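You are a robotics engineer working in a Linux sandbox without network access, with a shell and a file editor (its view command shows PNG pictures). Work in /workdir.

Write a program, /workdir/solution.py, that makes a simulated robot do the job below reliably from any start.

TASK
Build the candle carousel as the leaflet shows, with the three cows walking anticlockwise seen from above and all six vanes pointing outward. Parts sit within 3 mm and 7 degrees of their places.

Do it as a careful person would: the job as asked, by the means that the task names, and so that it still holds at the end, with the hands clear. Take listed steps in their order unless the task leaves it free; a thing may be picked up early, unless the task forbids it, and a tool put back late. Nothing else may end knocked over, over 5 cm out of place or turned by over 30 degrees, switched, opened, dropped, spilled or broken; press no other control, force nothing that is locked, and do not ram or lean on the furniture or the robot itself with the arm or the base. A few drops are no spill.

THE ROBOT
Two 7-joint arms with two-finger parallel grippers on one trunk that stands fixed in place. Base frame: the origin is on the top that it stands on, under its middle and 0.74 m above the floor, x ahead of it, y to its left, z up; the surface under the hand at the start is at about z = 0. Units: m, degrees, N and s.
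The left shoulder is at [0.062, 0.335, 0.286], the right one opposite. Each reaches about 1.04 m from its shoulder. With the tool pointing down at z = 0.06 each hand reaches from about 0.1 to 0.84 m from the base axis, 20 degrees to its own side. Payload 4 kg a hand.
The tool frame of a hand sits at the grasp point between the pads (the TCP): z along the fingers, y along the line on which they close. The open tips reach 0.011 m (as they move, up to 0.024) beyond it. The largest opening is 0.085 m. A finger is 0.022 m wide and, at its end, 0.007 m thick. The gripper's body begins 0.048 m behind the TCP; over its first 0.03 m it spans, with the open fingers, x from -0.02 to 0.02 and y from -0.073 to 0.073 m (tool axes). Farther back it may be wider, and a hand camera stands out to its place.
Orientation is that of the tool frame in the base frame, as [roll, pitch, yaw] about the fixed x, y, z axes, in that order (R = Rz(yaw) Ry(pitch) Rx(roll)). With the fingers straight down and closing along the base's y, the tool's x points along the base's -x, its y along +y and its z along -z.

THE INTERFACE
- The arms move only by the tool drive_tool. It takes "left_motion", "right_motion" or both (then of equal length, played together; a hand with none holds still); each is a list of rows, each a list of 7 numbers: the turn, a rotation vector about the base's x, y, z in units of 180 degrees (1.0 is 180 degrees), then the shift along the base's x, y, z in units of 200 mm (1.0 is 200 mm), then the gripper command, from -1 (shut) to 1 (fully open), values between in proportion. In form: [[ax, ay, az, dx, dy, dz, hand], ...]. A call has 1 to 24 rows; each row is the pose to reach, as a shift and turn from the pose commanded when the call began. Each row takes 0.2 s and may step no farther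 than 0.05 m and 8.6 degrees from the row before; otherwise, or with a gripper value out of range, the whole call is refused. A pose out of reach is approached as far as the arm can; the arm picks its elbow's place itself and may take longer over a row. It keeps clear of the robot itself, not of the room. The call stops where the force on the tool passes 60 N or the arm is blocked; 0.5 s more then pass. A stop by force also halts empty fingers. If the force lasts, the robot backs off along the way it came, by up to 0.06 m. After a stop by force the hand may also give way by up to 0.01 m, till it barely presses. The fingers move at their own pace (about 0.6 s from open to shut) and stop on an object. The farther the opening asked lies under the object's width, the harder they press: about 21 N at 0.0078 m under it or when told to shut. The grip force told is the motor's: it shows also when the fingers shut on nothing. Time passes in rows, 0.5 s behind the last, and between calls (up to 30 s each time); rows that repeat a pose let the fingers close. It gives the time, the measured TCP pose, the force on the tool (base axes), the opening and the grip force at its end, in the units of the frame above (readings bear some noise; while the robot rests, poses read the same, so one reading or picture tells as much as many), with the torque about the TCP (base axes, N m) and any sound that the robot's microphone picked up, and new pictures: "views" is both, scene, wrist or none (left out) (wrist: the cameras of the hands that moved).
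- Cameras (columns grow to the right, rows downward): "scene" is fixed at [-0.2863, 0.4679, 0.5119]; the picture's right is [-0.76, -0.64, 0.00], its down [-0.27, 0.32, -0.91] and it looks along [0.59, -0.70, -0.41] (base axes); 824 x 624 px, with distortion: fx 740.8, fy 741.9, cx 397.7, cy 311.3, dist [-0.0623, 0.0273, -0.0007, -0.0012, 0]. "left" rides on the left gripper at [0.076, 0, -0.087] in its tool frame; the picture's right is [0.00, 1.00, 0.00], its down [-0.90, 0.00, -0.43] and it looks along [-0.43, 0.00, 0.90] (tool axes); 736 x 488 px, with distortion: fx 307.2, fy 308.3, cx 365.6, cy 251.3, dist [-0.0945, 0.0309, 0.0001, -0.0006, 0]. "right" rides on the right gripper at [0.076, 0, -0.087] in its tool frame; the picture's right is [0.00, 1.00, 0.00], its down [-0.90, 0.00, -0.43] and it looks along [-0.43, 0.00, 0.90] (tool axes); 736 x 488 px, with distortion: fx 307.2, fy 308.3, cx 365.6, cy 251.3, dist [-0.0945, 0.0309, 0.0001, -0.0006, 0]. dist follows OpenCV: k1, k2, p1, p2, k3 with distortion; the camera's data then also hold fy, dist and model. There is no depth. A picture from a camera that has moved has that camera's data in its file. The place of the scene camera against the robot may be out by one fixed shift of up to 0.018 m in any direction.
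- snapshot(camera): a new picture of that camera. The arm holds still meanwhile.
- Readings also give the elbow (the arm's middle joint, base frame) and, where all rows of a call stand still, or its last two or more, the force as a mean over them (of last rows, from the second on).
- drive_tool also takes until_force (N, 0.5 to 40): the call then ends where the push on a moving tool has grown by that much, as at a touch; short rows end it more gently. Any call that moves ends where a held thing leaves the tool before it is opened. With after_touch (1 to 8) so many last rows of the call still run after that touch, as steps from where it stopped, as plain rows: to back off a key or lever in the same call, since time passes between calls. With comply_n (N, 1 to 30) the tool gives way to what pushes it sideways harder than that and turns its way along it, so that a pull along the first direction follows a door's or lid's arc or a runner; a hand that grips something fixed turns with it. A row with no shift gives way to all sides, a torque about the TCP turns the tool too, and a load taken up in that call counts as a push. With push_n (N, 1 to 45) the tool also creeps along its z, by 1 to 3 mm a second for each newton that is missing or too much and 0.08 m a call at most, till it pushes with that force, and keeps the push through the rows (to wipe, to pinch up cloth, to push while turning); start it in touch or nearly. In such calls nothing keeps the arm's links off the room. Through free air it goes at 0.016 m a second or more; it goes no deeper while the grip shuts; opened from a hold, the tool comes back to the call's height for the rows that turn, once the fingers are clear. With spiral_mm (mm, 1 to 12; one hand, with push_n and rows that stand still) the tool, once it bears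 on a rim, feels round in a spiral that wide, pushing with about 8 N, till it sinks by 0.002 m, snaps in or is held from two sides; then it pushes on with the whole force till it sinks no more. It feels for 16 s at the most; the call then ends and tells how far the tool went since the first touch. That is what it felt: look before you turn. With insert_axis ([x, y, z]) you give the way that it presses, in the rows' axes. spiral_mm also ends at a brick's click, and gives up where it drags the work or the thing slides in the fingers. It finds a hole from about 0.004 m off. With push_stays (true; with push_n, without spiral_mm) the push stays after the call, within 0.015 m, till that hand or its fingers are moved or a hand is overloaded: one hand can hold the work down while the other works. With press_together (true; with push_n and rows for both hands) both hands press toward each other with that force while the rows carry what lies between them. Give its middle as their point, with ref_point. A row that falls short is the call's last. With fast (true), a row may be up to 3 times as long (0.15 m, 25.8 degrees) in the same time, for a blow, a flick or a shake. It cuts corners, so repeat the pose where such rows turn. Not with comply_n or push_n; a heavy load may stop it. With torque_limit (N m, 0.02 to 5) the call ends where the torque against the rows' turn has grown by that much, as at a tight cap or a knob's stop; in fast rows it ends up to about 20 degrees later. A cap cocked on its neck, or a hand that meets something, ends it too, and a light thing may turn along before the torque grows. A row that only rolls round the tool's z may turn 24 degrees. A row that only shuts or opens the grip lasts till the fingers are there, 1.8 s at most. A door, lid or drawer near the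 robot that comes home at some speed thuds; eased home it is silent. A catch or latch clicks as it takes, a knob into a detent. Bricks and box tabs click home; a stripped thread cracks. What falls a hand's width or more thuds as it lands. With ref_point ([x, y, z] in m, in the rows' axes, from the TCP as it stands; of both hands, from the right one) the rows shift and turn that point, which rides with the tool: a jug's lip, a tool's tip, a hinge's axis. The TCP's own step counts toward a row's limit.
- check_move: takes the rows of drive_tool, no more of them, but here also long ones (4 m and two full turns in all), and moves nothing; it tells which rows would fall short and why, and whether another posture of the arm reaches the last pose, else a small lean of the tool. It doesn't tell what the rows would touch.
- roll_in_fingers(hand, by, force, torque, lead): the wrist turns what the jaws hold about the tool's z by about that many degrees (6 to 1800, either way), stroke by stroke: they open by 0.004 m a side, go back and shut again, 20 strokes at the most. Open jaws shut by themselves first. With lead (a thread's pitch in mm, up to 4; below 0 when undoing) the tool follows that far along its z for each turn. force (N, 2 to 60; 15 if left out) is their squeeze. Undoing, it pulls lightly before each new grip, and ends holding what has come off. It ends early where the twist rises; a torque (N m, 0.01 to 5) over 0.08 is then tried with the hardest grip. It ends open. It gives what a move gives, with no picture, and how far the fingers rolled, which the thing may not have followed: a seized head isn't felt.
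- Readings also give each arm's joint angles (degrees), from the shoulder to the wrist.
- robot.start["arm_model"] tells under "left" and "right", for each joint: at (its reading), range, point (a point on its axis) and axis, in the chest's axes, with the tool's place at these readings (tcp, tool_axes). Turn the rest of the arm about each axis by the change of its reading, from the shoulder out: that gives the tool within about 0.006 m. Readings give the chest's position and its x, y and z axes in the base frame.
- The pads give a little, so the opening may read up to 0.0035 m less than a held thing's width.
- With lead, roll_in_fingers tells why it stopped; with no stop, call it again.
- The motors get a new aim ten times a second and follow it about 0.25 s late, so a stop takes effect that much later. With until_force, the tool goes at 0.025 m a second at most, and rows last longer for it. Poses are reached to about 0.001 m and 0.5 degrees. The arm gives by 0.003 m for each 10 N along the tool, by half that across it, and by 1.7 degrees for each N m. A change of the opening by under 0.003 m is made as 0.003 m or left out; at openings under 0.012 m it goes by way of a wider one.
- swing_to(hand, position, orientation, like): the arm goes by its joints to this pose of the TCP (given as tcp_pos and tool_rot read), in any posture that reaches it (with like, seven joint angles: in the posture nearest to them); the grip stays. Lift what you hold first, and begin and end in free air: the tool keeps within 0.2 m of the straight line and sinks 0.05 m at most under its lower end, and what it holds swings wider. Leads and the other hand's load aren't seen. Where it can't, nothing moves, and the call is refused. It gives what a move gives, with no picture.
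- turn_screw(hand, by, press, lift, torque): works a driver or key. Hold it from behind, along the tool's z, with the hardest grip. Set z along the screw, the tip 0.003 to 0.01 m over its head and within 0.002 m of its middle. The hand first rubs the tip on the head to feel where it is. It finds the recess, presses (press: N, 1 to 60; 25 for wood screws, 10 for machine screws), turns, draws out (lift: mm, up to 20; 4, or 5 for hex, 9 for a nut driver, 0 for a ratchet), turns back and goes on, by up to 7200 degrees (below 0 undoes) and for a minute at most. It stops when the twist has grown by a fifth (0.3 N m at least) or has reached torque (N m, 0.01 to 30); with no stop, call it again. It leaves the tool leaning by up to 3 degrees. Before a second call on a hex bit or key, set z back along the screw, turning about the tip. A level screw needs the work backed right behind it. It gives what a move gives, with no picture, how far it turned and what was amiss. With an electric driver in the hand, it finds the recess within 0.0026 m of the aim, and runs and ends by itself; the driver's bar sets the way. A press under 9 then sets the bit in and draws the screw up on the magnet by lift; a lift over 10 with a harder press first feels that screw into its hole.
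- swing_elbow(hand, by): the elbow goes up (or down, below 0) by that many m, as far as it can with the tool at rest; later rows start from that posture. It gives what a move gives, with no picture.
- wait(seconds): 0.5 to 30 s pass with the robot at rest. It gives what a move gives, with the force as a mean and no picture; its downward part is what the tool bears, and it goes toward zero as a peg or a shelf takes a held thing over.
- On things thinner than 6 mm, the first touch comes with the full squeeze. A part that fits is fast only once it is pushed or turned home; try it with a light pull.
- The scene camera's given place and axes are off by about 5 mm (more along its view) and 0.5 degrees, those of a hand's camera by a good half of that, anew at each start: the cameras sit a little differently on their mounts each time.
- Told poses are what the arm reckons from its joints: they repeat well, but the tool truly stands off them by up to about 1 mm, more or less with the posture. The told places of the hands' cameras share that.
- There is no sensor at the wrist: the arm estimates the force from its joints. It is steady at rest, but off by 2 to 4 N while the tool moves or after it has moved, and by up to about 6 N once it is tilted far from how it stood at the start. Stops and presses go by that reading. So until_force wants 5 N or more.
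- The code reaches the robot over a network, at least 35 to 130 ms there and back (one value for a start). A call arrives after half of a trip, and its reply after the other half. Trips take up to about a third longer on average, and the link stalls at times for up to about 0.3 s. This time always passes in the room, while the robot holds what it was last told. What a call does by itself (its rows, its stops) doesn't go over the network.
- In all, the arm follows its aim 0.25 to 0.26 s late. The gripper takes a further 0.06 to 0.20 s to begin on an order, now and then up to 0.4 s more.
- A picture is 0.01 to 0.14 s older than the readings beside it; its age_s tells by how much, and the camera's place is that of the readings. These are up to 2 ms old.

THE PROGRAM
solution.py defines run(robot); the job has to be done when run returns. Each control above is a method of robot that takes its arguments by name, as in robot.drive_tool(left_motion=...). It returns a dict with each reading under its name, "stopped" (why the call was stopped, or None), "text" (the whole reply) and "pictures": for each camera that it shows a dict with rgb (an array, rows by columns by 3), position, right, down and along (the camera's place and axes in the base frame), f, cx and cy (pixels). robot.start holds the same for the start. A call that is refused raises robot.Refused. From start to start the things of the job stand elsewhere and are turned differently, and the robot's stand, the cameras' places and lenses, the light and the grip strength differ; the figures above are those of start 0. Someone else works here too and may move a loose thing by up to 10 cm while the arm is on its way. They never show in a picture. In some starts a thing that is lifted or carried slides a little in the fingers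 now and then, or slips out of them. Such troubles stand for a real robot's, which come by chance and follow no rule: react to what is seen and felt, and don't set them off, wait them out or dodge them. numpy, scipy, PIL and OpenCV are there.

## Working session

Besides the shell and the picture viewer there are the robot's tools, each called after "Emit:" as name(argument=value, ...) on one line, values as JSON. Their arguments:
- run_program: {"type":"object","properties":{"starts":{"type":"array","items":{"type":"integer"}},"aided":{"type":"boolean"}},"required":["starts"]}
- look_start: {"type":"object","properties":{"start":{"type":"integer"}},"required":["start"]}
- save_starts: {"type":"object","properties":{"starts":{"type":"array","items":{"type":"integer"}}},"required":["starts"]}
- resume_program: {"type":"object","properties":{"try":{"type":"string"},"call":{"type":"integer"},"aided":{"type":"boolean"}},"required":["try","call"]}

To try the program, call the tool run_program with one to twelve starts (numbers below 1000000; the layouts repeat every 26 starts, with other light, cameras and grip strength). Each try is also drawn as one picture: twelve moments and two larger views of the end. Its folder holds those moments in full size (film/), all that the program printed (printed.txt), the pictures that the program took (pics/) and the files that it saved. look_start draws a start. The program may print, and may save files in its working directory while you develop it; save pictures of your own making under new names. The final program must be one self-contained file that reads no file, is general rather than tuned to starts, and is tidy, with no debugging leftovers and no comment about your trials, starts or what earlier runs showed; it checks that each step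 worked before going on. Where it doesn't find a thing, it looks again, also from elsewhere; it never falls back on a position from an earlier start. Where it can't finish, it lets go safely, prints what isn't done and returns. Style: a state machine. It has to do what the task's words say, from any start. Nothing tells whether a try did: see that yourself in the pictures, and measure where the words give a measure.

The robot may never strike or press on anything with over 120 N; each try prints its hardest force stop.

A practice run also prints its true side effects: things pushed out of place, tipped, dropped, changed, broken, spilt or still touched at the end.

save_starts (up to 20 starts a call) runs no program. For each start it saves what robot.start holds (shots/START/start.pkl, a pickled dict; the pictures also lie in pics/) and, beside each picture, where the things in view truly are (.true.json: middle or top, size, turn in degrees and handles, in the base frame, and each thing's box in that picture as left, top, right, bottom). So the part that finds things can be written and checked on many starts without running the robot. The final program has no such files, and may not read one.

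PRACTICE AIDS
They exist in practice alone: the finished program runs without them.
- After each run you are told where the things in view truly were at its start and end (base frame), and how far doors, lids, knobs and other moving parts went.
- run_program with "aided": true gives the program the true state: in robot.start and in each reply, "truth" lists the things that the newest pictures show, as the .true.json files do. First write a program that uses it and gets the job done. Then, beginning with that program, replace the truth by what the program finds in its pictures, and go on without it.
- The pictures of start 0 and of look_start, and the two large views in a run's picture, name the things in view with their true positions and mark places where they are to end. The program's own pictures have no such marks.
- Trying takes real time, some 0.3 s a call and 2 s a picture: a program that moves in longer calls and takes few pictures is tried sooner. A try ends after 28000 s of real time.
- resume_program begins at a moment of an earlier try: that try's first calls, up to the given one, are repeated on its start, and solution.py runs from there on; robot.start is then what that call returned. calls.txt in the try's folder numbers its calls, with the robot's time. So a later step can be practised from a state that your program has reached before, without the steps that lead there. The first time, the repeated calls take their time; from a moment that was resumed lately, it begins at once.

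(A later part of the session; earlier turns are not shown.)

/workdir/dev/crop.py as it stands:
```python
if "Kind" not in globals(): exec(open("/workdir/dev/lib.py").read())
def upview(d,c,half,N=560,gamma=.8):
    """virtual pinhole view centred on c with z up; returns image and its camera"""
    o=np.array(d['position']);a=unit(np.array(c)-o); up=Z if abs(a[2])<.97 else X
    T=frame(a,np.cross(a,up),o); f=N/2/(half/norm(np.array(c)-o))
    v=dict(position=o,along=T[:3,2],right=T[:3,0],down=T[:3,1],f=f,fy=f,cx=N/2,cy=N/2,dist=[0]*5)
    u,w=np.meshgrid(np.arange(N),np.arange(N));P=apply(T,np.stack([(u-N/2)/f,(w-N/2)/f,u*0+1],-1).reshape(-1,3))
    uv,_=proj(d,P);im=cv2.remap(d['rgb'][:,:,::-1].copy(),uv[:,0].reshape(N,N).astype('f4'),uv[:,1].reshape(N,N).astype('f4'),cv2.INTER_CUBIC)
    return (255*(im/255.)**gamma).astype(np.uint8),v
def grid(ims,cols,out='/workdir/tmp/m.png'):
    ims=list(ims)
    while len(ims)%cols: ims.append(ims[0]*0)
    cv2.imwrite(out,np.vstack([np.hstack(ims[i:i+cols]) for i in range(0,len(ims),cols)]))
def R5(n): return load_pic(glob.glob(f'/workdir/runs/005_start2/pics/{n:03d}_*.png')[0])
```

```bash
cd /workdir && cat src/h_arm.py src/g_kinematics.py
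```

```text
# ------------------------------------------------------------------ one arm

class Trouble(Exception):
    """A step did not go as planned."""


SWIVELS = np.arange(-75, 76, 15)
JOINT_COST = np.array([1.0, 1.0, 0.7, 0.7, 0.4, 0.5, 0.25])
LONGEST_SWING = np.radians([50, 45, 60, 55, 90, 80, 130])


class Arm:
    """Postures, routes and moves of one arm, kept clear of the solids it is given."""

    def __init__(self, link, side):
        self.link, self.side = link, side
        start = link.reading
        chest = pose(np.array(start["chest axes"]).T, start["chest position"])
        self.kin = Kinematics(start["arm_model"][side], chest)
        p, axes = self.kin.points, self.kin.axes
        self.column = rod(p[0] * [1, 1, 0], p[1], 0.055) + rod(p[1] - 0.01 * Z, p[1], 0.075)
        self.limbs = join([rod(p[1] + 0.05 * Z, p[3], 0.056),
                           rod(p[3] - 0.028 * axes[3], p[3] + 0.028 * axes[3], 0.056),
                           rod(p[3], p[5], 0.049),
                           rod(p[5] - 0.025 * axes[5], p[5] + 0.025 * axes[5], 0.046),
                           rod(p[5], p[5] + 0.07 * Z, 0.052)])
        self.limb_links = [1, 2, 3, 4, 5]
        self.aim = self.tool
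        self.opening = OPEN
        self.load = Solids()

    def read(self, name):
        return np.array(self.link.reading[f"{self.side}_{name}"], float)

    @property
    def tool(self):
        return pose(Rotation.from_euler("xyz", self.read("tool_rot"), degrees=True).as_matrix(), self.read("tcp_pos"))

    @property
    def joints(self):
        return np.radians(self.read("joint angles"))

    @property
    def width(self):
        return round(float(self.read("gripper_width")), 4)

    def hand(self):
        return hand_solids(max(self.width, self.opening)) + self.load

    def moved(self):
        """Called after each move."""

    def solids(self, q=None, hand=None):
        """The whole arm in a posture, as an obstacle for the other one."""
        links, tools = self.kin.forward((self.joints if q is None else q)[None])
        limbs = Solids(links[0, self.limb_links] @ self.limbs.poses, self.limbs.halves, self.limbs.radii)
        return self.column + limbs + (self.hand() if hand is None else hand).at(tools[0])

    def limb_gaps(self, q, world, cap=0.05):
        """Clearance of the links from the world, and of the hand from its own shoulder."""
        links, tools = self.kin.forward(q)
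        gaps = gaps_of(links[:, self.limb_links] @ self.limbs.poses, self.limbs, world, cap)
        gaps = np.minimum(gaps, clearance(PALM, tools, self.column, cap))
        upper_arm = np.linalg.inv(links[:, 1]) @ tools
        return np.minimum(gaps, clearance(PALM, upper_arm, self.limbs.only([0]), cap))

    def postures(self, target, world, near=None):
        """Postures that reach a pose with the links clear, and their costs, the best first."""
        q = self.kin.guesses(target, SWIVELS)
        q = q[self.kin.room(q) > 0.08]
        if len(q):
            q, reached = self.kin.solve(target, q, 3)
            q = q[reached & (self.kin.room(q) > 0.12)]
        if not len(q):
            return q, np.zeros(0)
        gaps = self.limb_gaps(q, world)
        elbow = self.kin.shoulder[2] + self.kin.upper * np.cos(q[:, 1])
        cost = (0.25 * np.abs(q - (self.joints if near is None else near)) @ JOINT_COST
                + 30 * (0.05 - gaps) + 4 * np.maximum(0.45 - self.kin.room(q), 0)
                + 4 * np.maximum(0.58 - elbow, 0) + 3 * np.maximum(0.35 - np.abs(q[:, 5]), 0)
                + 3 * np.maximum(0.4 - q[:, 3], 0) + 0.6 * (q[:, 1] < 0))
        order = [i for i in np.argsort(cost) if gaps[i] > 0.015]
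        return q[order], cost[order]

    def follow(self, q, targets, world):
        """The posture after straight moves through these poses, or None if a limit or solid is in the way."""
        here, trace = self.kin.tool_at(q), [q]
        for target in targets:
            distance, angle = difference(here, target)
            count = math.ceil(max(distance / 0.04, angle / 12, 1e-3))
            for k in range(1, count + 1):
                q, reached = self.kin.solve(between(here, target, k / count), q[None], 3)
                q = q[0]
                if not reached[0] or self.kin.room(q) < 0.07:
                    return None
                trace.append(q)
            here = target
        return q if self.limb_gaps(np.array(trace), world).min() > 0.012 else None

    def gaps_along(self, q, world, hand):
        """How much room a posture leaves; the links are thicker than they need be, so theirs counts for more."""
        tools = self.kin.forward(q)[1]
        return np.minimum(self.limb_gaps(q, world, 0.02) + 0.01, clearance(hand, tools, world + self.column, 0.03))

    def route(self, goal, world, seed=0):
        """Postures to pass on a free way to the goal posture, or None."""
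        start, hand, random = self.joints, self.hand(), np.random.default_rng(seed)
        ends = np.array([start, goal])
        end_gaps = self.gaps_along(ends, world, hand)

        def free(a, b):
            q = np.linspace(a, b, int(np.abs(b - a).max() / 0.035) + 2)
            away = np.abs(q[:, None] - ends).max(2)
            wanted = np.minimum(0.025, (np.minimum(end_gaps, 0.02) - 0.004 + 0.05 * away).min(1))
            return all((self.gaps_along(q[k::4], world, hand) > wanted[k::4]).all() for k in (2, 0, 1, 3) if k < len(q))

        if free(start, goal):
            return [goal]
        trees = [[(start, None)], [(goal, None)]]
        for tree in trees:
            root = tree[0][0]
            tool = self.kin.tool_at(root)
            for way, step in itertools.product((unit(self.kin.shoulder * [0, 1, 0] - tool[:3, 3] + 0.4 * Z), -tool[:3, 2], Z), (0.05, 0.11, 0.2)):
                q, reached = self.kin.solve(shift(step * way) @ tool, root[None], 6)
                node = min(tree, key=lambda n: np.abs(n[0] - q[0]) @ JOINT_COST)
                if reached[0] and self.kin.room(q[0]) > 0.05 and free(node[0], q[0]):
                    tree.append((q[0], node))
        pairs = sorted(itertools.product(*trees), key=lambda pair: self.length(self.joined(*pair)))
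        meeting = next((pair for pair in pairs[1:] if free(pair[0][0], pair[1][0])), None)
        for attempt in range(0 if meeting else 900):
            grow, other = trees[attempt % 2], trees[1 - attempt % 2]
            wish = start + random.random() * (goal - start) + random.normal(0, min(0.25 + attempt / 500, 0.9), 7)
            wish = np.clip(wish, *(self.kin.limits + [0.1, -0.1]).T)
            node = min(grow, key=lambda n: np.abs(n[0] - wish) @ JOINT_COST)
            step = node[0] + (wish - node[0]) * min(1, 0.6 / np.abs(wish - node[0]).max())
            if free(node[0], step):
                grow.append((step, node))
                near = min(other, key=lambda n: np.abs(n[0] - step) @ JOINT_COST)
                if free(step, near[0]):
                    meeting = (near, grow[-1]) if attempt % 2 else (grow[-1], near)
                    break
        return meeting and self.shortened(self.shortened(self.joined(*meeting)[::-1], free)[::-1], free)[1:]

    @staticmethod
    def joined(first, second):
        """The postures from the root of one tree by way of two nodes to the root of the other."""
        def branch(node):
            return [node[0]] + (branch(node[1]) if node[1] else [])
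        return branch(first)[::-1] + branch(second)

    @staticmethod
    def length(path):
        return norm(np.diff(path, axis=0) * JOINT_COST).sum()

    @staticmethod
    def shortened(path, free):
        """The path with its corners cut."""
        path = [q for a, b in zip(path, path[1:]) for q in np.linspace(a, b, 3, endpoint=False)] + path[-1:]
        kept, i = path[:1], 0
        while i < len(path) - 1:
            i = next(j for j in range(len(path) - 1, i, -1) if j <= i - i % 3 + 3 or free(path[i], path[j]))
            kept.append(path[i])
        return kept

    def swing(self, q):
        """Go straight in joint space, in pieces so short that the arm has no call to seek a way of its own."""
        tools = self.kin.forward(np.linspace(self.joints, q, 9))[1][:, :3, 3]
        short = ((np.abs(q - self.joints) < LONGEST_SWING).all() and norm(tools - np.linspace(tools[0], tools[-1], 9)).max() < 0.1
                 and tools[:, 2].min() > min(tools[0, 2], tools[-1, 2]) - 0.025)
        target = self.kin.tool_at(q)
        if short:
            try:
                self.link.call("swing_to", hand=self.side, position=target[:3, 3].tolist(), like=np.degrees(q).tolist(),
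                               orientation=Rotation.from_matrix(target[:3, :3]).as_euler("xyz", degrees=True).tolist())
            except Trouble:
                if np.abs(q - self.joints).max() < 0.2:
                    raise
                short = False
        if not short:
            self.swing((self.joints + q) / 2)
            return self.swing(q)
        elbows = apply(self.kin.forward(q[None])[0][0, 2], self.kin.points[3]), self.read("elbow")
        astray = self.link.reading["stopped"] or difference(self.tool, target)[0] > 0.01 or math.dist(*elbows) > 0.04
        self.aim = self.tool if astray else target
        self.moved()
        if astray:
            raise Trouble(f"the {self.side} arm did not get where it was sent")

    def travel(self, goal, world):
        path = next(filter(None, (self.route(goal, world, seed) for seed in range(4))), None)
        if path is None:
            raise Trouble(f"the {self.side} arm has no free way")
        for q in path:
            self.swing(q)

    def drive(self, targets, **options):
        """One call that passes these poses, one to a row; tells why it stopped, if it did."""
        grip = 2 * self.opening / OPEN - 1
        rows = [[*(rotation_vector(t @ inverse(self.aim)) / np.pi).tolist(),
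                 *((t[:3, 3] - self.aim[:3, 3]) / 0.2).tolist(), grip] for t in targets]
        stopped = self.link.call("drive_tool", **{self.side + "_motion": rows}, **options)["stopped"]
        self.aim = targets[-1]
        self.moved()
        if stopped or difference(self.tool, self.aim)[0] > 0.004:
            self.aim = self.tool
        return stopped

    def slide(self, target, pace=0.025, **options):
        """Move the tool straight to a pose, so many metres to a row."""
        start = self.aim
        distance, angle = difference(start, target)
        count = math.ceil(max(distance / pace, angle / 6, 1e-3))
        rows = [between(start, target, k / count) for k in range(1, count + 1)]
        for i in range(0, count, 24):
            stopped = self.drive(rows[i:i + 24], **options)
            if stopped:
                return stopped
        return None

    def set_fingers(self, opening):
        self.opening = float(np.clip(opening, 0, OPEN))
        self.drive([self.aim] * 2)


class Link:
    """The robot's interface, with the newest readings kept."""

    def __init__(self, robot):
        self.robot, self.reading = robot, dict(robot.start)

    def call(self, name, **arguments):
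        try:
            reply = getattr(self.robot, name)(**arguments)
        except self.robot.Refused as refusal:
            raise Trouble(f"{name} was refused: {refusal}") from None
        self.reading.update(reply)
        return reply


# ------------------------------------------------------------------ kinematics

def spin(axis, angles):
    """Rotation matrices about one axis for many angles."""
    k = np.cross(np.eye(3), axis)
    a = np.asarray(angles)[..., None, None]
    return np.eye(3) + np.sin(a) * k + (1 - np.cos(a)) * (k @ k)


class Kinematics:
    """One arm, with joint angles in radians and poses in the base frame."""

    def __init__(self, model, chest):
        self.limits = np.radians(model["range"])
        self.points = apply(chest, model["point"])
        self.axes = unit(np.array(model["axis"]) @ chest[:3, :3].T)
        self.tool = chest @ frame(model["tool_axes"][2], np.array(model["tool_axes"][0]), model["tcp"])
        links, tools = self.forward(-np.radians(model["at"])[None])
        self.points = np.array([apply(t, p) for t, p in zip(links[0], self.points)])
        self.axes = np.array([t[:3, :3] @ a for t, a in zip(links[0], self.axes)])
        self.tool = tools[0]
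        self.shoulder = self.points[1]
        self.upper = norm(self.points[3] - self.points[1])
        self.fore = norm(self.points[5] - self.points[3])
        self.hand = norm(self.tool[:3, 3] - self.points[5])
        self.senses = np.sign(self.axes.sum(1))

    def forward(self, q):
        """How each link has moved from the stretched-up posture, and the tool's pose."""
        steps = np.zeros((len(q), 7, 4, 4))
        steps[..., 3, 3] = 1
        for j in range(7):
            r = spin(self.axes[j], q[:, j])
            steps[:, j, :3, :3] = r
            steps[:, j, :3, 3] = self.points[j] - r @ self.points[j]
            if j:
                steps[:, j] = steps[:, j - 1] @ steps[:, j]
        return steps, steps[:, 6] @ self.tool

    def tool_at(self, q):
        return self.forward(np.asarray(q)[None])[1][0]

    def room(self, q):
        """How far the joints are from their limits at the least."""
        return np.minimum(q - self.limits[:, 0], self.limits[:, 1] - q).min(-1)

    def guesses(self, target, swivels):
        """Closed-form postures that leave out the small sideways offsets of the links."""
        reach = target[:3, 3] - self.hand * target[:3, 2] - self.shoulder
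        d = norm(reach)
        bend = (d * d - self.upper ** 2 - self.fore ** 2) / (2 * self.upper * self.fore)
        if abs(bend) >= 1:
            return np.zeros((0, 7))
        u = reach / d
        v = unit(Z - u * u[2])
        along = (d * d + self.upper ** 2 - self.fore ** 2) / (2 * d)
        a = np.radians(swivels)[:, None]
        elbow = along * u + math.sqrt(self.upper ** 2 - along ** 2) * (np.cos(a) * v + np.sin(a) * np.cross(u, v))
        q = np.zeros((len(elbow), 7))
        q[:, 0] = np.arctan2(elbow[:, 1], elbow[:, 0])
        q[:, 1] = np.arccos(np.clip(elbow[:, 2] / self.upper, -1, 1))
        r = spin(Z, q[:, 0]) @ spin(Y, q[:, 1])
        fore = np.einsum("nji,nj->ni", r, reach - elbow)
        q[:, 2] = np.arctan2(fore[:, 1], fore[:, 0])
        q[:, 3] = math.acos(bend)
        r = r @ spin(Z, q[:, 2]) @ spin(Y, q[:, 3])
        wrist = r.transpose(0, 2, 1) @ target[:3, :3] @ self.tool[:3, :3].T
        q[:, 4] = np.arctan2(wrist[:, 1, 2], wrist[:, 0, 2])
        q[:, 5] = np.arccos(np.clip(wrist[:, 2, 2], -1, 1))
        q[:, 6] = np.arctan2(wrist[:, 2, 1], -wrist[:, 2, 0])
        q = np.vstack([q, q * [1, -1, 1, 1, 1, 1, 1] + [np.pi, 0, np.pi, 0, 0, 0, 0]])
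        q = np.vstack([q, q * [1, 1, 1, 1, 1, -1, 1] + [0, 0, 0, 0, np.pi, 0, np.pi]])
        return wrapped(q * self.senses, 2 * np.pi)

    def solve(self, target, q, rounds=4):
        """Bring each posture to the target by least joint motion; also tells which got there."""
        q = np.array(q, float)
        for k in range(rounds + 1):
            links, tools = self.forward(q)
            miss = np.hstack([0.3 * rotation_vector(target[..., :3, :3] @ tools[:, :3, :3].transpose(0, 2, 1)),
                              target[..., :3, 3] - tools[:, :3, 3]])
            if k == rounds or np.abs(miss).max() < 2e-5:
                break
            axes = np.einsum("njab,jb->nja", links[..., :3, :3], self.axes)
            points = np.einsum("njab,jb->nja", links[..., :3, :3], self.points) + links[..., :3, 3]
            jacobian = np.concatenate([0.3 * axes, np.cross(axes, tools[:, None, :3, 3] - points)], 2)
            gram = jacobian.transpose(0, 2, 1) @ jacobian + 1e-5 * np.eye(6)
            q += np.clip((jacobian @ np.linalg.solve(gram, miss[..., None]))[..., 0], -0.4, 0.4)
        return q, norm(miss) < 5e-4
```

```bash
cd /workdir && cat src/l_plan.py
```

```text
# ------------------------------------------------------------------ choosing grasps, postures and places

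PASS_COST = 2.0
HOVER = 4 * MM
Pick = collections.namedtuple("Pick", "cost hand part grasp posture to_build")
Fitting = collections.namedtuple("Fitting", "cost seat same grasp posture")
Meeting = collections.namedtuple("Meeting", "cost grasp giving taking")
Resting = collections.namedtuple("Resting", "cost place posture")


def cheapest(options, count=1, usable=bool):
    """The cheapest usable one of the first so many options that are not None, or else of the next so many."""
    options, found = filter(None, options), None
    for _ in range(3):
        found = found or next(filter(usable, sorted(itertools.islice(options, count), key=lambda option: option[0])[:4]), None)
    return found


def posture_for(hand, poses, world):
    """The cost of the best posture at the first pose from which straight moves reach the others, and that posture."""
    for q, cost in itertools.islice(zip(*hand.postures(poses[0], world)), 5):
        if hand.follow(q, poses[1:], world) is not None:
            return 0.3 * cost, q
    return None


class Planner:
    def __init__(self, scene, hands):
        self.scene, self.hands = scene, hands
        self.tried, self.takers_for = [], {}

    def room_for(self, hand, *without):
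        """The world of one hand while the other is parked."""
        return self.scene.solids(*without) + hand.other.solids(hand.other.parked(), hand_solids(OPEN)).grown(0.01)

    def next_pick(self):
        """The pick that brings the job on: of a part that is due, or else of one that is in its way."""
        scene, kind = self.scene, self.scene.open_seats()[0].kind
        on_site, centre = scene.on_site(), scene.of(BASE)[0].place[:3, 3]
        due = [part for part in scene.loose() if part.kind is kind]
        if not due:
            raise Trouble(f"no {kind.name} was found")
        free = [part for part in scene.loose() if not scene.lying_on(part)]
        ready = [part for part in due if part in free and on_site in ([], [part])]
        ready.sort(key=lambda part: self.pick_costs(part, scene.solids(part)).min() + 10 * norm(part.middle - centre))
        plan = cheapest((self.pick(part, True) for part in ready), 2)
        if plan:
            return plan
        covering = [other for part in on_site or due for other in scene.lying_on(part)]
        hindering = (other for part in on_site or due for other in self.hindering(part, not on_site))
        in_the_way = itertools.chain(sorted(on_site + covering, key=lambda part: part not in free), hindering, due)
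        return cheapest(self.pick(part, False) for part in in_the_way)

    def hindering(self, part, to_build):
        """The loose neighbours of a part without which it could be picked up."""
        things = self.scene.things
        near = [other for other in self.scene.loose() if other is not part and clearance(part.kind.solids, part.place, other.solids(), 0.1)[0] < 0.08]
        for other in sorted(near, key=lambda other: norm(other.middle - part.middle)):
            self.scene.things = [thing for thing in things if thing is not other]
            freed = self.pick(part, to_build)
            self.scene.things = things
            if freed:
                yield other

    def goals(self, part):
        return [(seat, same) for seat in self.scene.open_seats() if seat.kind is part.kind for same in same_places(part.kind)]

    def fitting_costs(self, part, grasps):
        """For each goal and grasp, what speaks against building the part in so."""
        goals, world = self.goals(part), self.scene.solids(part)
        costs = np.full((len(goals), len(grasps)), np.inf)
        for row, (seat, same) in zip(costs, goals):
            row[grasps.final] = grasps[grasps.final].strain(self.scene.goal(seat) @ same, world, 55)
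        return costs

    def takers(self, part):
        """Grasps worth passing the part to, and what it costs to build it in by way of each."""
        key = part.kind, len(self.scene.built)
        if key not in self.takers_for:
            grasps, world = grasps_of(part.kind), self.scene.solids(part)
            final = grasps[grasps.final]
            costs = final.costs + np.min([final.strain(self.scene.goal(seat), world, 55) for seat in self.scene.open_seats()], 0)
            last = final.best(costs, 3, 90)
            firm = grasps[grasps.best(grasps.costs, 1)]
            onward = (firm.passing(final[last]) + costs[last] + PASS_COST).min(1, initial=np.inf)
            useful = np.isfinite(onward)
            self.takers_for[key] = final[last] + firm[useful], PASS_COST + np.r_[costs[last], (firm.costs + onward)[useful]]
        return self.takers_for[key]

    def pick_costs(self, part, world):
        grasps = grasps_of(part.kind)
        costs = grasps.costs + grasps.strain(part.place, world)
        tools = part.place @ grasps.tools
        for tool in self.tried:
            costs += 2 * ((norm(tools[:, :3, 3] - tool[:3, 3]) < 0.015) & (np.abs(tools[:, :3, 1] @ tool[:3, 1]) > 0.9)
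                          & (tools[:, :3, 2] @ tool[:3, 2] > 0.9))
        return costs

    def pick(self, part, to_build):
        """The best way to pick up a part, with a view to building it in or only to moving it aside."""
        costs = self.pick_costs(part, self.scene.solids(part))
        chosen = grasps_of(part.kind).best(costs, 4, 160)
        grasps, costs = grasps_of(part.kind)[chosen], costs[chosen]
        direct = self.fitting_costs(part, grasps).min(0) if to_build else np.zeros(len(grasps))
        onward = np.full(len(grasps), np.inf)
        if len(grasps) and (costs + direct).min() > costs.min() + PASS_COST:
            takers, rest = self.takers(part)
            onward = (grasps.passing(takers) + rest).min(1, initial=np.inf)

        def option(i, hand):
            tool, world = part.place @ grasps.tools[i], self.room_for(hand, part)
            entry = way_out(tool, -tool[:3, 2], hand_solids(grasps.openings[i]), self.scene.solids(), STAND_OFF)
            found = posture_for(hand, [entry, tool, shift(0.06 * Z) @ tool], world)
            if found:
                rest = 0.0
                if to_build:
                    fitting = direct[i] < onward[i] and self.fitting(hand, part, grasps[i])
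                    rest = min(fitting.cost if fitting else 99, onward[i] + 0.5)
                return Pick(costs[i] + found[0] + rest, hand, part, grasps[i], found[1], to_build) if rest < 99 else None

        total = costs + np.minimum(direct, onward)
        return cheapest((option(i, hand) for i in np.argsort(total)[:np.isfinite(total).sum()] for hand in self.hands), 10,
                        lambda pick: pick.hand.route(pick.posture, self.room_for(pick.hand)))

    def fitting(self, hand, part, grasp):
        """The best seat for a part that is held so, and the posture over it."""
        narrow = Grasps(grasp.tools, grasp.widths, np.minimum(grasp.widths + 4 * MM, OPEN), grasp.costs, grasp.final)
        grasps = grasp + narrow
        goals, costs, world = self.goals(part), self.fitting_costs(part, grasps) + [0, 0.3], self.room_for(hand, part)
        loaded = hand_solids(grasp.widths[0]) + part.kind.solids.at(inverse(grasp.tools[0]))

        def option(k, i):
            seat, same = goals[k]
            tool = self.scene.goal(seat) @ same @ grasp.tools[0]
            entry = way_out(self.scene.mouths(seat)[0] @ same @ grasp.tools[0], Z, loaded, world, 0.02)
            found = posture_for(hand, [entry, tool, tool @ shift(-STAND_OFF * Z)], world)
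            return found and Fitting(costs[k, i] + found[0], seat, same, grasps[i], found[1])

        best = costs.min(1)
        return cheapest((option(k, costs[k].argmin()) for k in np.argsort(best)[:np.isfinite(best).sum()]), 6,
                        lambda fitting: hand.part is not part or hand.route(fitting.posture, world))

    def passing(self, giver):
        """The best way to pass on the part in a hand."""
        takers, rest = self.takers(giver.part)
        costs = giver.grasp.passing(takers)[0] + rest
        return cheapest((self.meeting(giver, takers[i], costs[i]) for i in takers.best(costs, 1, 16)), 3)

    def meeting(self, giver, grasp, cost):
        """Where the hands can meet, low over the work top and with each arm on its own side."""
        taker, world = giver.other, self.scene.solids(giver.part)
        give, take = giver.grasp.tools[0], grasp.tools[0]
        apart = give[:3, 2] - take[:3, 2]
        upward = -give[:3, 2] - take[:3, 2] + 0.05 * give[:3, 0]
        own = frame(upward, apart, (give[:3, 3] + take[:3, 3]) / 2)
        spots = np.array(list(itertools.product((0.24, 0.32), (-0.1, 0.02, 0.1, 0.18), (0.09, 0.13, 0.18, 0.24, 0.3),
                                                (-35, 0, 35), (-40, -20, 0, 20, 40), (-20, 0, 20))))
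        side = 90 if taker.side == "left" else -90
        places = np.array([upright(spot[:3], side + spot[3]) @ turn(X, spot[4]) @ turn(Y, spot[5]) for spot in spots]) @ inverse(own)
        stand_off = take @ shift(-1.6 * STAND_OFF * Z)
        both = join([giver.hand().at(give), giver.hand().at(give @ shift(-STAND_OFF * Z)),
                     hand_solids(grasp.openings[0]).at(take), hand_solids(grasp.openings[0]).at(stand_off)])
        over_base = norm(spots[:, :2] - self.scene.of(BASE)[0].place[:2, 3]) < 0.12
        wishes = 5 * spots[:, 2] + np.abs(spots[:, 3:]) @ [0.004, 0.005, 0.006] + over_base + np.abs(spots[:, 1] - 0.05)
        wishes[clearance(both, places, world, 0.03) < 0.025] = np.inf

        def option(k):
            giving = posture_for(giver, [places[k] @ give, places[k] @ give @ shift(-STAND_OFF * Z)], world + taker.column)
            if giving:
                taking = posture_for(taker, [places[k] @ stand_off, places[k] @ take], world + giver.solids(giving[1], PALM))
                return taking and Meeting(cost + 0.5 * (wishes[k] + giving[0] + taking[0]), grasp, giving[1], taking[1])

        return cheapest(map(option, np.argsort(wishes)[:min(np.isfinite(wishes).sum(), 80)]), 8,
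                        lambda meeting: giver.route(meeting.giving, self.room_for(giver, giver.part)))

    def resting(self, hand):
        """A free place on the work top for the part in a hand, which keeps its lie; only a pillar is tipped over."""
        part, scene = hand.part, self.scene
        loaded, world = hand.hand().at(hand.grasp.tools[0]), self.room_for(hand, part)
        lies = [pose(part.place[:3, :3]) @ shift(-part.shape.middle)]
        if part.kind is PILLAR and abs(part.place[2, 2]) > 0.5:
            lies = [turn(level(degrees), 65) @ lies[0] for degrees in range(0, 360, 90)]
        lies = [shift((0.1 + MM - clearance(loaded, shift(0.1 * Z) @ lie, TABLE, 1)[0]) * Z) @ lie for lie in lies]
        spots = np.array(list(itertools.product(np.arange(0.12, 0.46, 0.02), np.arange(scene.wall + 0.12, 0.3, 0.02), [0], range(0, 360, 45))))
        places = (np.array([upright(spot[:3], spot[3]) for spot in spots])[:, None] @ np.array(lies)).reshape(-1, 4, 4)
        standing_about = join([scene.room(), hand.column, hand.other.column] + [thing.solids() for thing in scene.others(part)])
        gaps = clearance(part.kind.solids, places, standing_about, 0.05)
        from_site = norm(places[:, :2, 3] - scene.of(BASE)[0].place[:2, 3])
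        costs = 60 * (0.05 - gaps) + 30 * np.maximum(0.19 - from_site, 0) + 3 * norm(places[:, :2, 3] - [0.28, 0])
        costs[gaps < 0.008] = np.inf

        def option(k):
            tool, strain = places[k] @ hand.grasp.tools[0], hand.grasp.strain(shift(2 * MM * Z) @ places[k], world, 100)[0]
            found = np.isfinite(strain) and posture_for(hand, [way_out(tool, Z, hand.hand(), world, 0.03), tool, tool @ shift(-STAND_OFF * Z)], world)
            return found and Resting(costs[k] + strain + found[0], places[k], found[1])

        return cheapest(map(option, np.argsort(costs)[:min(np.isfinite(costs).sum(), 400)]), 12, lambda resting: hand.route(resting.posture, world))

    def lookout(self, holder, seat):
        """A posture of the free arm from which its camera sees the held part go into its seat."""
        watcher, part = holder.other, holder.part
        goal = self.scene.goal(seat)
        lift = part.middle[2] - apply(goal, part.shape.middle)[2]
        seated = shift(-lift * Z) @ holder.tool
        things = self.scene.solids(part)
        swept = join([holder.hand().at(holder.tool), holder.hand().at(seated), hand_solids(holder.grasp.openings[0]).at(seated @ shift(-STAND_OFF * Z))])
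        world = things + swept + holder.solids()
        hover = shift((seat.depth + HOVER) * Z)
        centre = goal[:3, 3] + (seat.depth / 2 + HOVER) * Z
        marks = apply(hover @ shift(-lift * Z) @ part.place, part.shape.patches[0][::3])
        marks = np.vstack([marks, np.tile(goal[:3, 3] + 3 * MM * Z, (25, 1))])
        hiding = Hulls.around(hand_solids(holder.width).at(hover @ seated)
                              + join(thing.solids() for thing in self.scene.others(part, self.scene.parent(seat))))
        own_sight = unit(apply(hover @ seated, CAMERA[:3, 3]) - centre)
        tools, wishes = [], []
        for azimuth, elevation in itertools.product(range(0, 360, 15), (20, 30, 42, 54)):
            way = unit(level(azimuth) + math.tan(math.radians(elevation)) * Z)
            wish = 3 * hiding.hide(marks, centre + 0.17 * way, 0).mean() + 2 * (way @ own_sight) ** 4 + elevation / 50
            for distance, aside, roll in itertools.product((0.14, 0.17, 0.21), ((0, -22), (0, 0), (28, -10), (-28, -10)), range(0, 360, 45)):
                camera = frame(-way, np.cross(Z, way), centre + distance * way) @ turn(Z, roll) @ turn(X, aside[1]) @ turn(Y, aside[0])
                tools.append(camera @ inverse(CAMERA))
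                wishes.append(wish + 8 * distance)
        tools = np.array(tools)
        wishes = np.array(wishes) + (np.arccos(-tools[:, 2, 2]) / 1.1) ** 2
        wrists = tools[:, :3, 3] - 0.3 * tools[:, :3, 2]
        own_side = (wrists - centre) @ unit(watcher.kin.shoulder - holder.kin.shoulder)
        wishes += 3 * np.maximum(norm(wrists - watcher.kin.shoulder) - 0.5, 0) + 5 * np.maximum(0.12 - own_side, 0)
        order = np.argsort(wishes)[:3000]
        order = order[clearance(watcher.hand(), tools[order], world, 0.02) > 0.015]

        def option(k):
            found = posture_for(watcher, tools[k:k + 1], world)
            return found and (wishes[k] + found[0], found[1])

        found = cheapest(map(option, order[:600]), 16, lambda found: watcher.route(found[1], watcher.surroundings()))
        return found[1] if found else watcher.parked()
```

```bash
cd /workdir && cat dev/x_dev.py dev/draw.py dev/lib.py dev/build.py; ls runs/015_start0 | head -30; ls runs/015_start0/pics | wc -l
```

```text
# development hooks: logging, stored surveys, saved states
import base64,pickle,time,zlib
np.set_printoptions(precision=2,suppress=True,linewidth=200)
KINDS={k.name:k for k in list(globals().values()) if isinstance(k,Kind)}
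SEATS=[s for st in STEPS for s in st]
_log=open('log.txt','w');_calls=open('calls.pkl','wb');_t0=time.time();_B=[None];_n=[0]
def LOG(*a):
    print(f"[{_n[0]} {_B[0].link.reading['clock']:.0f}s {time.time()-_t0:.0f}r]",*a,file=_log,flush=True)
_call=Link.call
def call(self,name,**k):
    try: r=_call(self,name,**k)
    except Trouble as t:
        LOG('  REFUSED',name,k,t,[np.degrees(h.joints) for h in _B[0].hands]);raise
    _n[0]+=1;pickle.dump((_n[0],name,k,{a:v for a,v in r.items() if a!='pictures'}),_calls);_calls.flush()
    if name=='snapshot':
        h=[h for h in _B[0].hands if h.side==k['camera']][0]
        pickle.dump(dict(side=h.side,reading={k:v for k,v in self.reading.items() if k not in('pictures','text')},state=state_of(_B[0]),picture=r['pictures'][h.side]),open(f'snap{_n[0]:04d}.pkl','wb'))
    if r.get('stopped'): LOG('  STOPPED',name,r['stopped'],k.get('like',''),[np.degrees(h.joints) for h in _B[0].hands] if name=='swing_to' else '')
    return r
Link.call=call
def rel(a,b):
    t=inverse(b)@a;return f'{t[:3,3]*1e3} mm {np.degrees(rotation_vector(t))} deg'
_recognise=recognise;_in=[0]
def recognise(kind,belief,views,known,tries=600):
    f=_recognise(kind,belief,views,known,tries)
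    if _in[0]: LOG('  sight',kind.name,len(views),*((rel(f.place,belief.place),f'sup {f.support:.2f} cov {f.cover:.2f}') if f else ()))
    return f
_sight=Builder.sight
def sight(self,*a):
    _in[0]=1
    try: return _sight(self,*a)
    finally: _in[0]=0
Builder.sight=sight
_fit=fit;_sup=[0]
def fit(*a,**k):
    _sup[0]=_fit(*a,**k);return _sup[0]
_measure=Builder.measure
def measure(self,part,seat,stages):
    p,q=part.place,self.scene.parent(seat).place
    try: _measure(self,part,seat,stages)
    finally: LOG('  measure: part',rel(part.place,p),'parent',rel(self.scene.parent(seat).place,q),np.array(_sup[0]),'| off',rel(part.place@inverse(self.plan.same),self.scene.goal(seat)))
Builder.measure=measure
_drive=Arm.drive;_low=[None]
def drive(self,targets,**o):
    r=_drive(self,targets,**o)
    if _low[0] is not None:
        pl=_B[0].plan;g=_B[0].scene.goal(pl.seat)@pl.same if isinstance(pl,Fitting) else pl.place
        LOG('   step',(self.part.place[:3,3]-g[:3,3])*1e3,'lag',(self.tool[:3,3]-self.aim[:3,3])*1e3,'F',self.read('wrist_force')-_low[0])
    return r
Arm.drive=drive
_lower=Hand.lower
def lower(self,*a):
    _low[0]=self.read('wrist_force') if STEPLOG else None
    try: return _lower(self,*a)
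    finally: _low[0]=None
Hand.lower=lower;STEPLOG=True
def state_of(b):
    sc=b.scene;ix=sc.things.index
    return dict(wall=sc.wall,things=[(t.kind.name,t.place) for t in sc.things],built={SEATS.index(s):ix(t) for s,t in sc.built.items()},
      lens=[h.lens.offset for h in b.hands],flags={k:getattr(b,k) for k in('to_build','surveyed','passes','setbacks')},tones=[h.lens.table_tone for h in b.hands],
      hands=[dict(part=ix(h.part) if h.part else None,grasp=h.grasp.columns if h.grasp else None,opening=h.opening,aim=h.aim) for h in b.hands])
def restore(b,d):
    sc=b.scene;sc.wall=d['wall'];sc.things=[Thing(KINDS[n],T) for n,T in d['things']];sc.built={SEATS[i]:sc.things[j] for i,j in d.get('built',{}).items()}
    b.__dict__.update(d.get('flags',{}))
    for h,o,t in zip(b.hands,d['lens'],d['tones']): h.lens.offset,h.lens.table_tone=o,t
    for h,x in zip(b.hands,d.get('hands',())):
        h.opening,h.aim=x['opening'],x['aim']
        if x['part'] is not None: h.part,h.grasp=sc.things[x['part']],Grasps(*x['grasp']);h.load=h.part.kind.solids.at(inverse(h.grasp.tools[0]))
def describe(p):
    if p is None: return ''
    g=p.grasp;s=f'cost {p.cost:.2f} w{g.widths[0]*1e3:.0f} o{g.openings[0]*1e3:.0f} z{g.tools[0][:3,2]} x{g.tools[0][:3,0]} tip{apply(g.tools[0],tip_reach(g.widths[0])*Z)*1e3}'
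    if isinstance(p,Pick): s=f'{p.hand.side} {p.part.kind.name}{"" if p.to_build else " ASIDE"} at {p.part.middle*1e3} up{p.part.place[2,:3]} '+s
    if isinstance(p,Fitting): s=f'seat {SEATS.index(p.seat)} '+s
    return s
def wrap(name):
    f=getattr(Builder,name)
    def g(self):
        LOG(name.upper(),describe(self.plan) if name in('pick','pass_on','carry') else '')
        if name in('choose','examine','survey','recover','finish'):
            pickle.dump(dict(state_of(self),name=name,n=_n[0],reading={k:v for k,v in self.link.reading.items() if k not in('pictures','text')}),open(f'state{_n[0]:04d}.pkl','wb'))
        try: return f(self)
        except Trouble as t: LOG('TROUBLE',t);raise
    setattr(Builder,name,g)
for _s in ('survey','choose','pick','examine','pass_on','carry','insert','release','lay_down','recover','finish','give_up'):
    if hasattr(Builder,_s): wrap(_s)
def run(robot):
    if RESUME:
        st=dict(RESUME['reading']);st.update(robot.start);st['pictures']={s:dict(RESUME['lenses'][s],rgb=np.zeros((488,736,3),'u1')) for s in('left','right')}
        class R:
            start=st;Refused=robot.Refused
            def __getattr__(s,n): return getattr(robot,n)
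        b=_B[0]=Builder(R());restore(b,RESUME);_n[0]=RESUME['n'];state=getattr(b,RESUME['name'])
    else:
        b=_B[0]=Builder(robot);key=np.r_[robot.start['left_tcp_pos'],robot.start['right_tcp_pos']]
        d=min(STOCK,key=lambda d:norm(d['key']-key),default=None)
        if d and norm(d['key']-key)<.002: restore(b,d);state=b.choose
        else: state=b.survey
    global MOST_TROUBLES;MOST_TROUBLES=globals().get('DEV_TROUBLES',6)
    b.run(state);LOG('END',len(b.scene.built));print('built',len(b.scene.built),'troubles',b.troubles,'calls',_n[0],f'real {time.time()-_t0:.0f}')
exec(open('/workdir/dev/crop.py').read())
_L={}
def mkview(d,side=None,width=.085,lens=None):
    if lens is None:
        k=(round(d['f'],3),round(d['cx'],3),side); lens=_L.setdefault(k,None) or Lens(d); _L[k]=lens
    tool=pic_pose(d)@inverse(CAMERA)
    return View(lens,d,finger_solids(width).grown(.003).at(tool))
def overlay(v,things,c,half,N=480,gamma=.75,edges=True,img=None):
    """crop round c with the visible edge points of things [(shape,pose)]"""
    (u,),(z,)=v.project(np.array([c])); r=half*v.lens.focal/max(z,.03); k=N/2/r
    M=np.array([[k,0,N/2-k*u[0]],[0,k,N/2-k*u[1]]]); im=cv2.warpAffine((v.rgb if img is None else img)[:,:,::-1],M,(N,N),flags=cv2.INTER_CUBIC)
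    im=(255*(im/255.)**gamma).astype(np.uint8)
    for i,(s,T) in enumerate(things if edges else []):
        e=Edges(v,s,T,things[:i]+things[i+1:],2,1.5); t,w=e.match(np.zeros(len(e.points)),.6)
        for p,ww in zip(e.pixels,w):
            q=np.rint(8*(M[:,:2]@p+M[:,2])).astype(int); cv2.circle(im,tuple(q.tolist()),8,(0,255,0) if ww>.5 else (255,80,255),-1,cv2.LINE_AA,3)
    return im
def calls(run):
    f=open(f'/workdir/runs/{run}/calls.pkl','rb');o=[]
    while True:
        try:o.append(pickle.load(f))
        except EOFError:return o
def snap(run,n):
    """view, things, data of a saved snapshot"""
    d=pickle.load(open(f'/workdir/runs/{run}/snap{n:04d}.pkl','rb'));st=d['state'];i=int(d['side']=='right')
    class R: start=dict(load_start(0),**d['reading'])
    b=Builder(R);K={k.name:k for k in list(globals().values()) if isinstance(k,Kind)}
    b.scene.things=[Thing(K[n],T) for n,T in st['things']];h=b.hands[i];h.lens.offset,h.lens.table_tone=st['lens'][i],st['tones'][i]
    b.link.call=lambda *a,**k:{'pictures':{d['side']:d['picture']}}
    return h.look(),b.scene.things,d
def snaps(run): return [int(f[-8:-4]) for f in sorted(glob.glob(f'/workdir/runs/{run}/snap*.pkl'))]
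def show(run,ns,half=.06,N=480,cols=4,centre=None,edges=True,later=True):
    ims=[];al=snaps(run)
    for n in ns:
        v,th,d=snap(run,n);held=[h['part'] for h in d['state']['hands'] if h['part'] is not None]
        tool=v.told@inverse(CAMERA);c=centre if centre is not None else th[held[0]].middle if held else min((t.middle for t in th if t.kind in PARTS),key=lambda m:norm(m-apply(tool,.06*Z)))
        img=v.rgb.copy();img[v.free==0]=(img[v.free==0]*.75+[0,0,50]).astype('u1')
        im=overlay(v,[(t.shape,t.place) for t in th if norm(t.middle-c)<.13 and t.kind is not LEAFLET],c,half,N,edges=edges,img=img);cv2.putText(im,f"{n} {d['side']}",(5,18),0,.6,(0,255,255),2);ims.append(im)
    grid(ims,min(cols,len(ims)))
import glob,json,pickle,sys,time,os
_src=''.join(open(f).read() for f in sorted(glob.glob('/workdir/src/*.py')))
open('/workdir/tmp/_all.py','w').write(_src)
exec(compile(_src,'/workdir/tmp/_all.py','exec'))
np.set_printoptions(precision=4,suppress=True,linewidth=200)
def load_start(s): return pickle.load(open(f'/workdir/shots/{s%26}/start.pkl','rb'))
def load_pic(path):
    d=json.load(open(path[:-4]+'.json')); d['rgb']=cv2.imread(path)[:,:,::-1].copy(); return d
def pic_pose(d): return frame(d['along'],np.array(d['right']),d['position'])
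def proj(d,pts):
    c=apply(inverse(pic_pose(d)),pts); x,y=c[:,0]/c[:,2],c[:,1]/c[:,2]; r=x*x+y*y; k=d['dist']
    g=1+k[0]*r+k[1]*r*r
    return np.stack([d['f']*(x*g+2*k[2]*x*y+k[3]*(r+2*x*x))+d['cx'],d['fy']*(y*g+k[2]*(r+2*y*y)+2*k[3]*x*y)+d['cy']],1),c[:,2]
def ray(d,uv):
    K=np.array([[d['f'],0,d['cx']],[0,d['fy'],d['cy']],[0,0,1]]); n=cv2.undistortPoints(np.array([[uv]],float),K,np.array(d['dist'],float))[0,0]
    T=pic_pose(d); return T[:3,3],unit(T[:3,:3]@[n[0],n[1],1])
def triang(obs):
    A=np.zeros((3,3));b=np.zeros(3)
    for d,uv in obs:
        o,r=ray(d,uv); M=np.eye(3)-np.outer(r,r); A+=M; b+=M@o
    return np.linalg.solve(A,b)
def onplane(d,uv,z=0):
    o,r=ray(d,uv); return o+r*(z-o[2])/r[2]
def survey_pics(s):
    return [load_pic(f) for f in sorted(glob.glob(f'/workdir/runs/00[678]_start{s}/pics/*.png')) if '000_' not in f]
def survey_files(s):
    return [f for f in sorted(glob.glob(f'/workdir/runs/00[678]_start{s}/pics/*.png')) if '000_' not in f]
def truth(s):
    return json.load(open(f'/workdir/shots/{s%26}/pics/000_scene.true.json'))['things']
# build.py            -> final program
# build.py dev [stock] [resume=path] [extra files]
import glob,sys,pickle,base64,zlib
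src=''.join(open(f).read() for f in sorted(glob.glob('/workdir/src/*.py')))
args=sys.argv[1:]
if args[:1]==['dev']:
    stock=[pickle.load(open(f'/workdir/tmp/stock{s}.pkl','rb')) for s in range(26)] if 'stock' in args else []
    resume=None
    for a in args:
        if a.startswith('resume='):
            resume=pickle.load(open(a[7:],'rb'));p=pickle.load(open('/workdir/shots/0/start.pkl','rb'))['pictures']
            resume['lenses']={s:{k:v for k,v in p[s].items() if k!='rgb'} for s in('left','right')}
    src+='\n\nimport base64,pickle,zlib\nSTOCK,RESUME=pickle.loads(zlib.decompress(base64.b64decode(%r)))\n'%base64.b64encode(zlib.compress(pickle.dumps((stock,resume))))
    src+=open('/workdir/dev/x_dev.py').read()
for f in args:
    if f.endswith('.py'): src+='\n\n'+open(f).read()
open('/workdir/solution.py','w').write(src); compile(src,'solution.py','exec')
calls.pkl
calls.txt
film
film.png
log.txt
pics
printed.txt
snap0007.pkl
snap0012.pkl
snap0019.pkl
snap0020.pkl
snap0022.pkl
snap0023.pkl
snap0025.pkl
snap0026.pkl
snap0032.pkl
snap0033.pkl
snap0035.pkl
snap0036.pkl
snap0038.pkl
snap0039.pkl
snap0052.pkl
snap0053.pkl
snap0055.pkl
snap0056.pkl
snap0058.pkl
snap0059.pkl
snap0071.pkl
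snap0072.pkl
snap0074.pkl
1034
```

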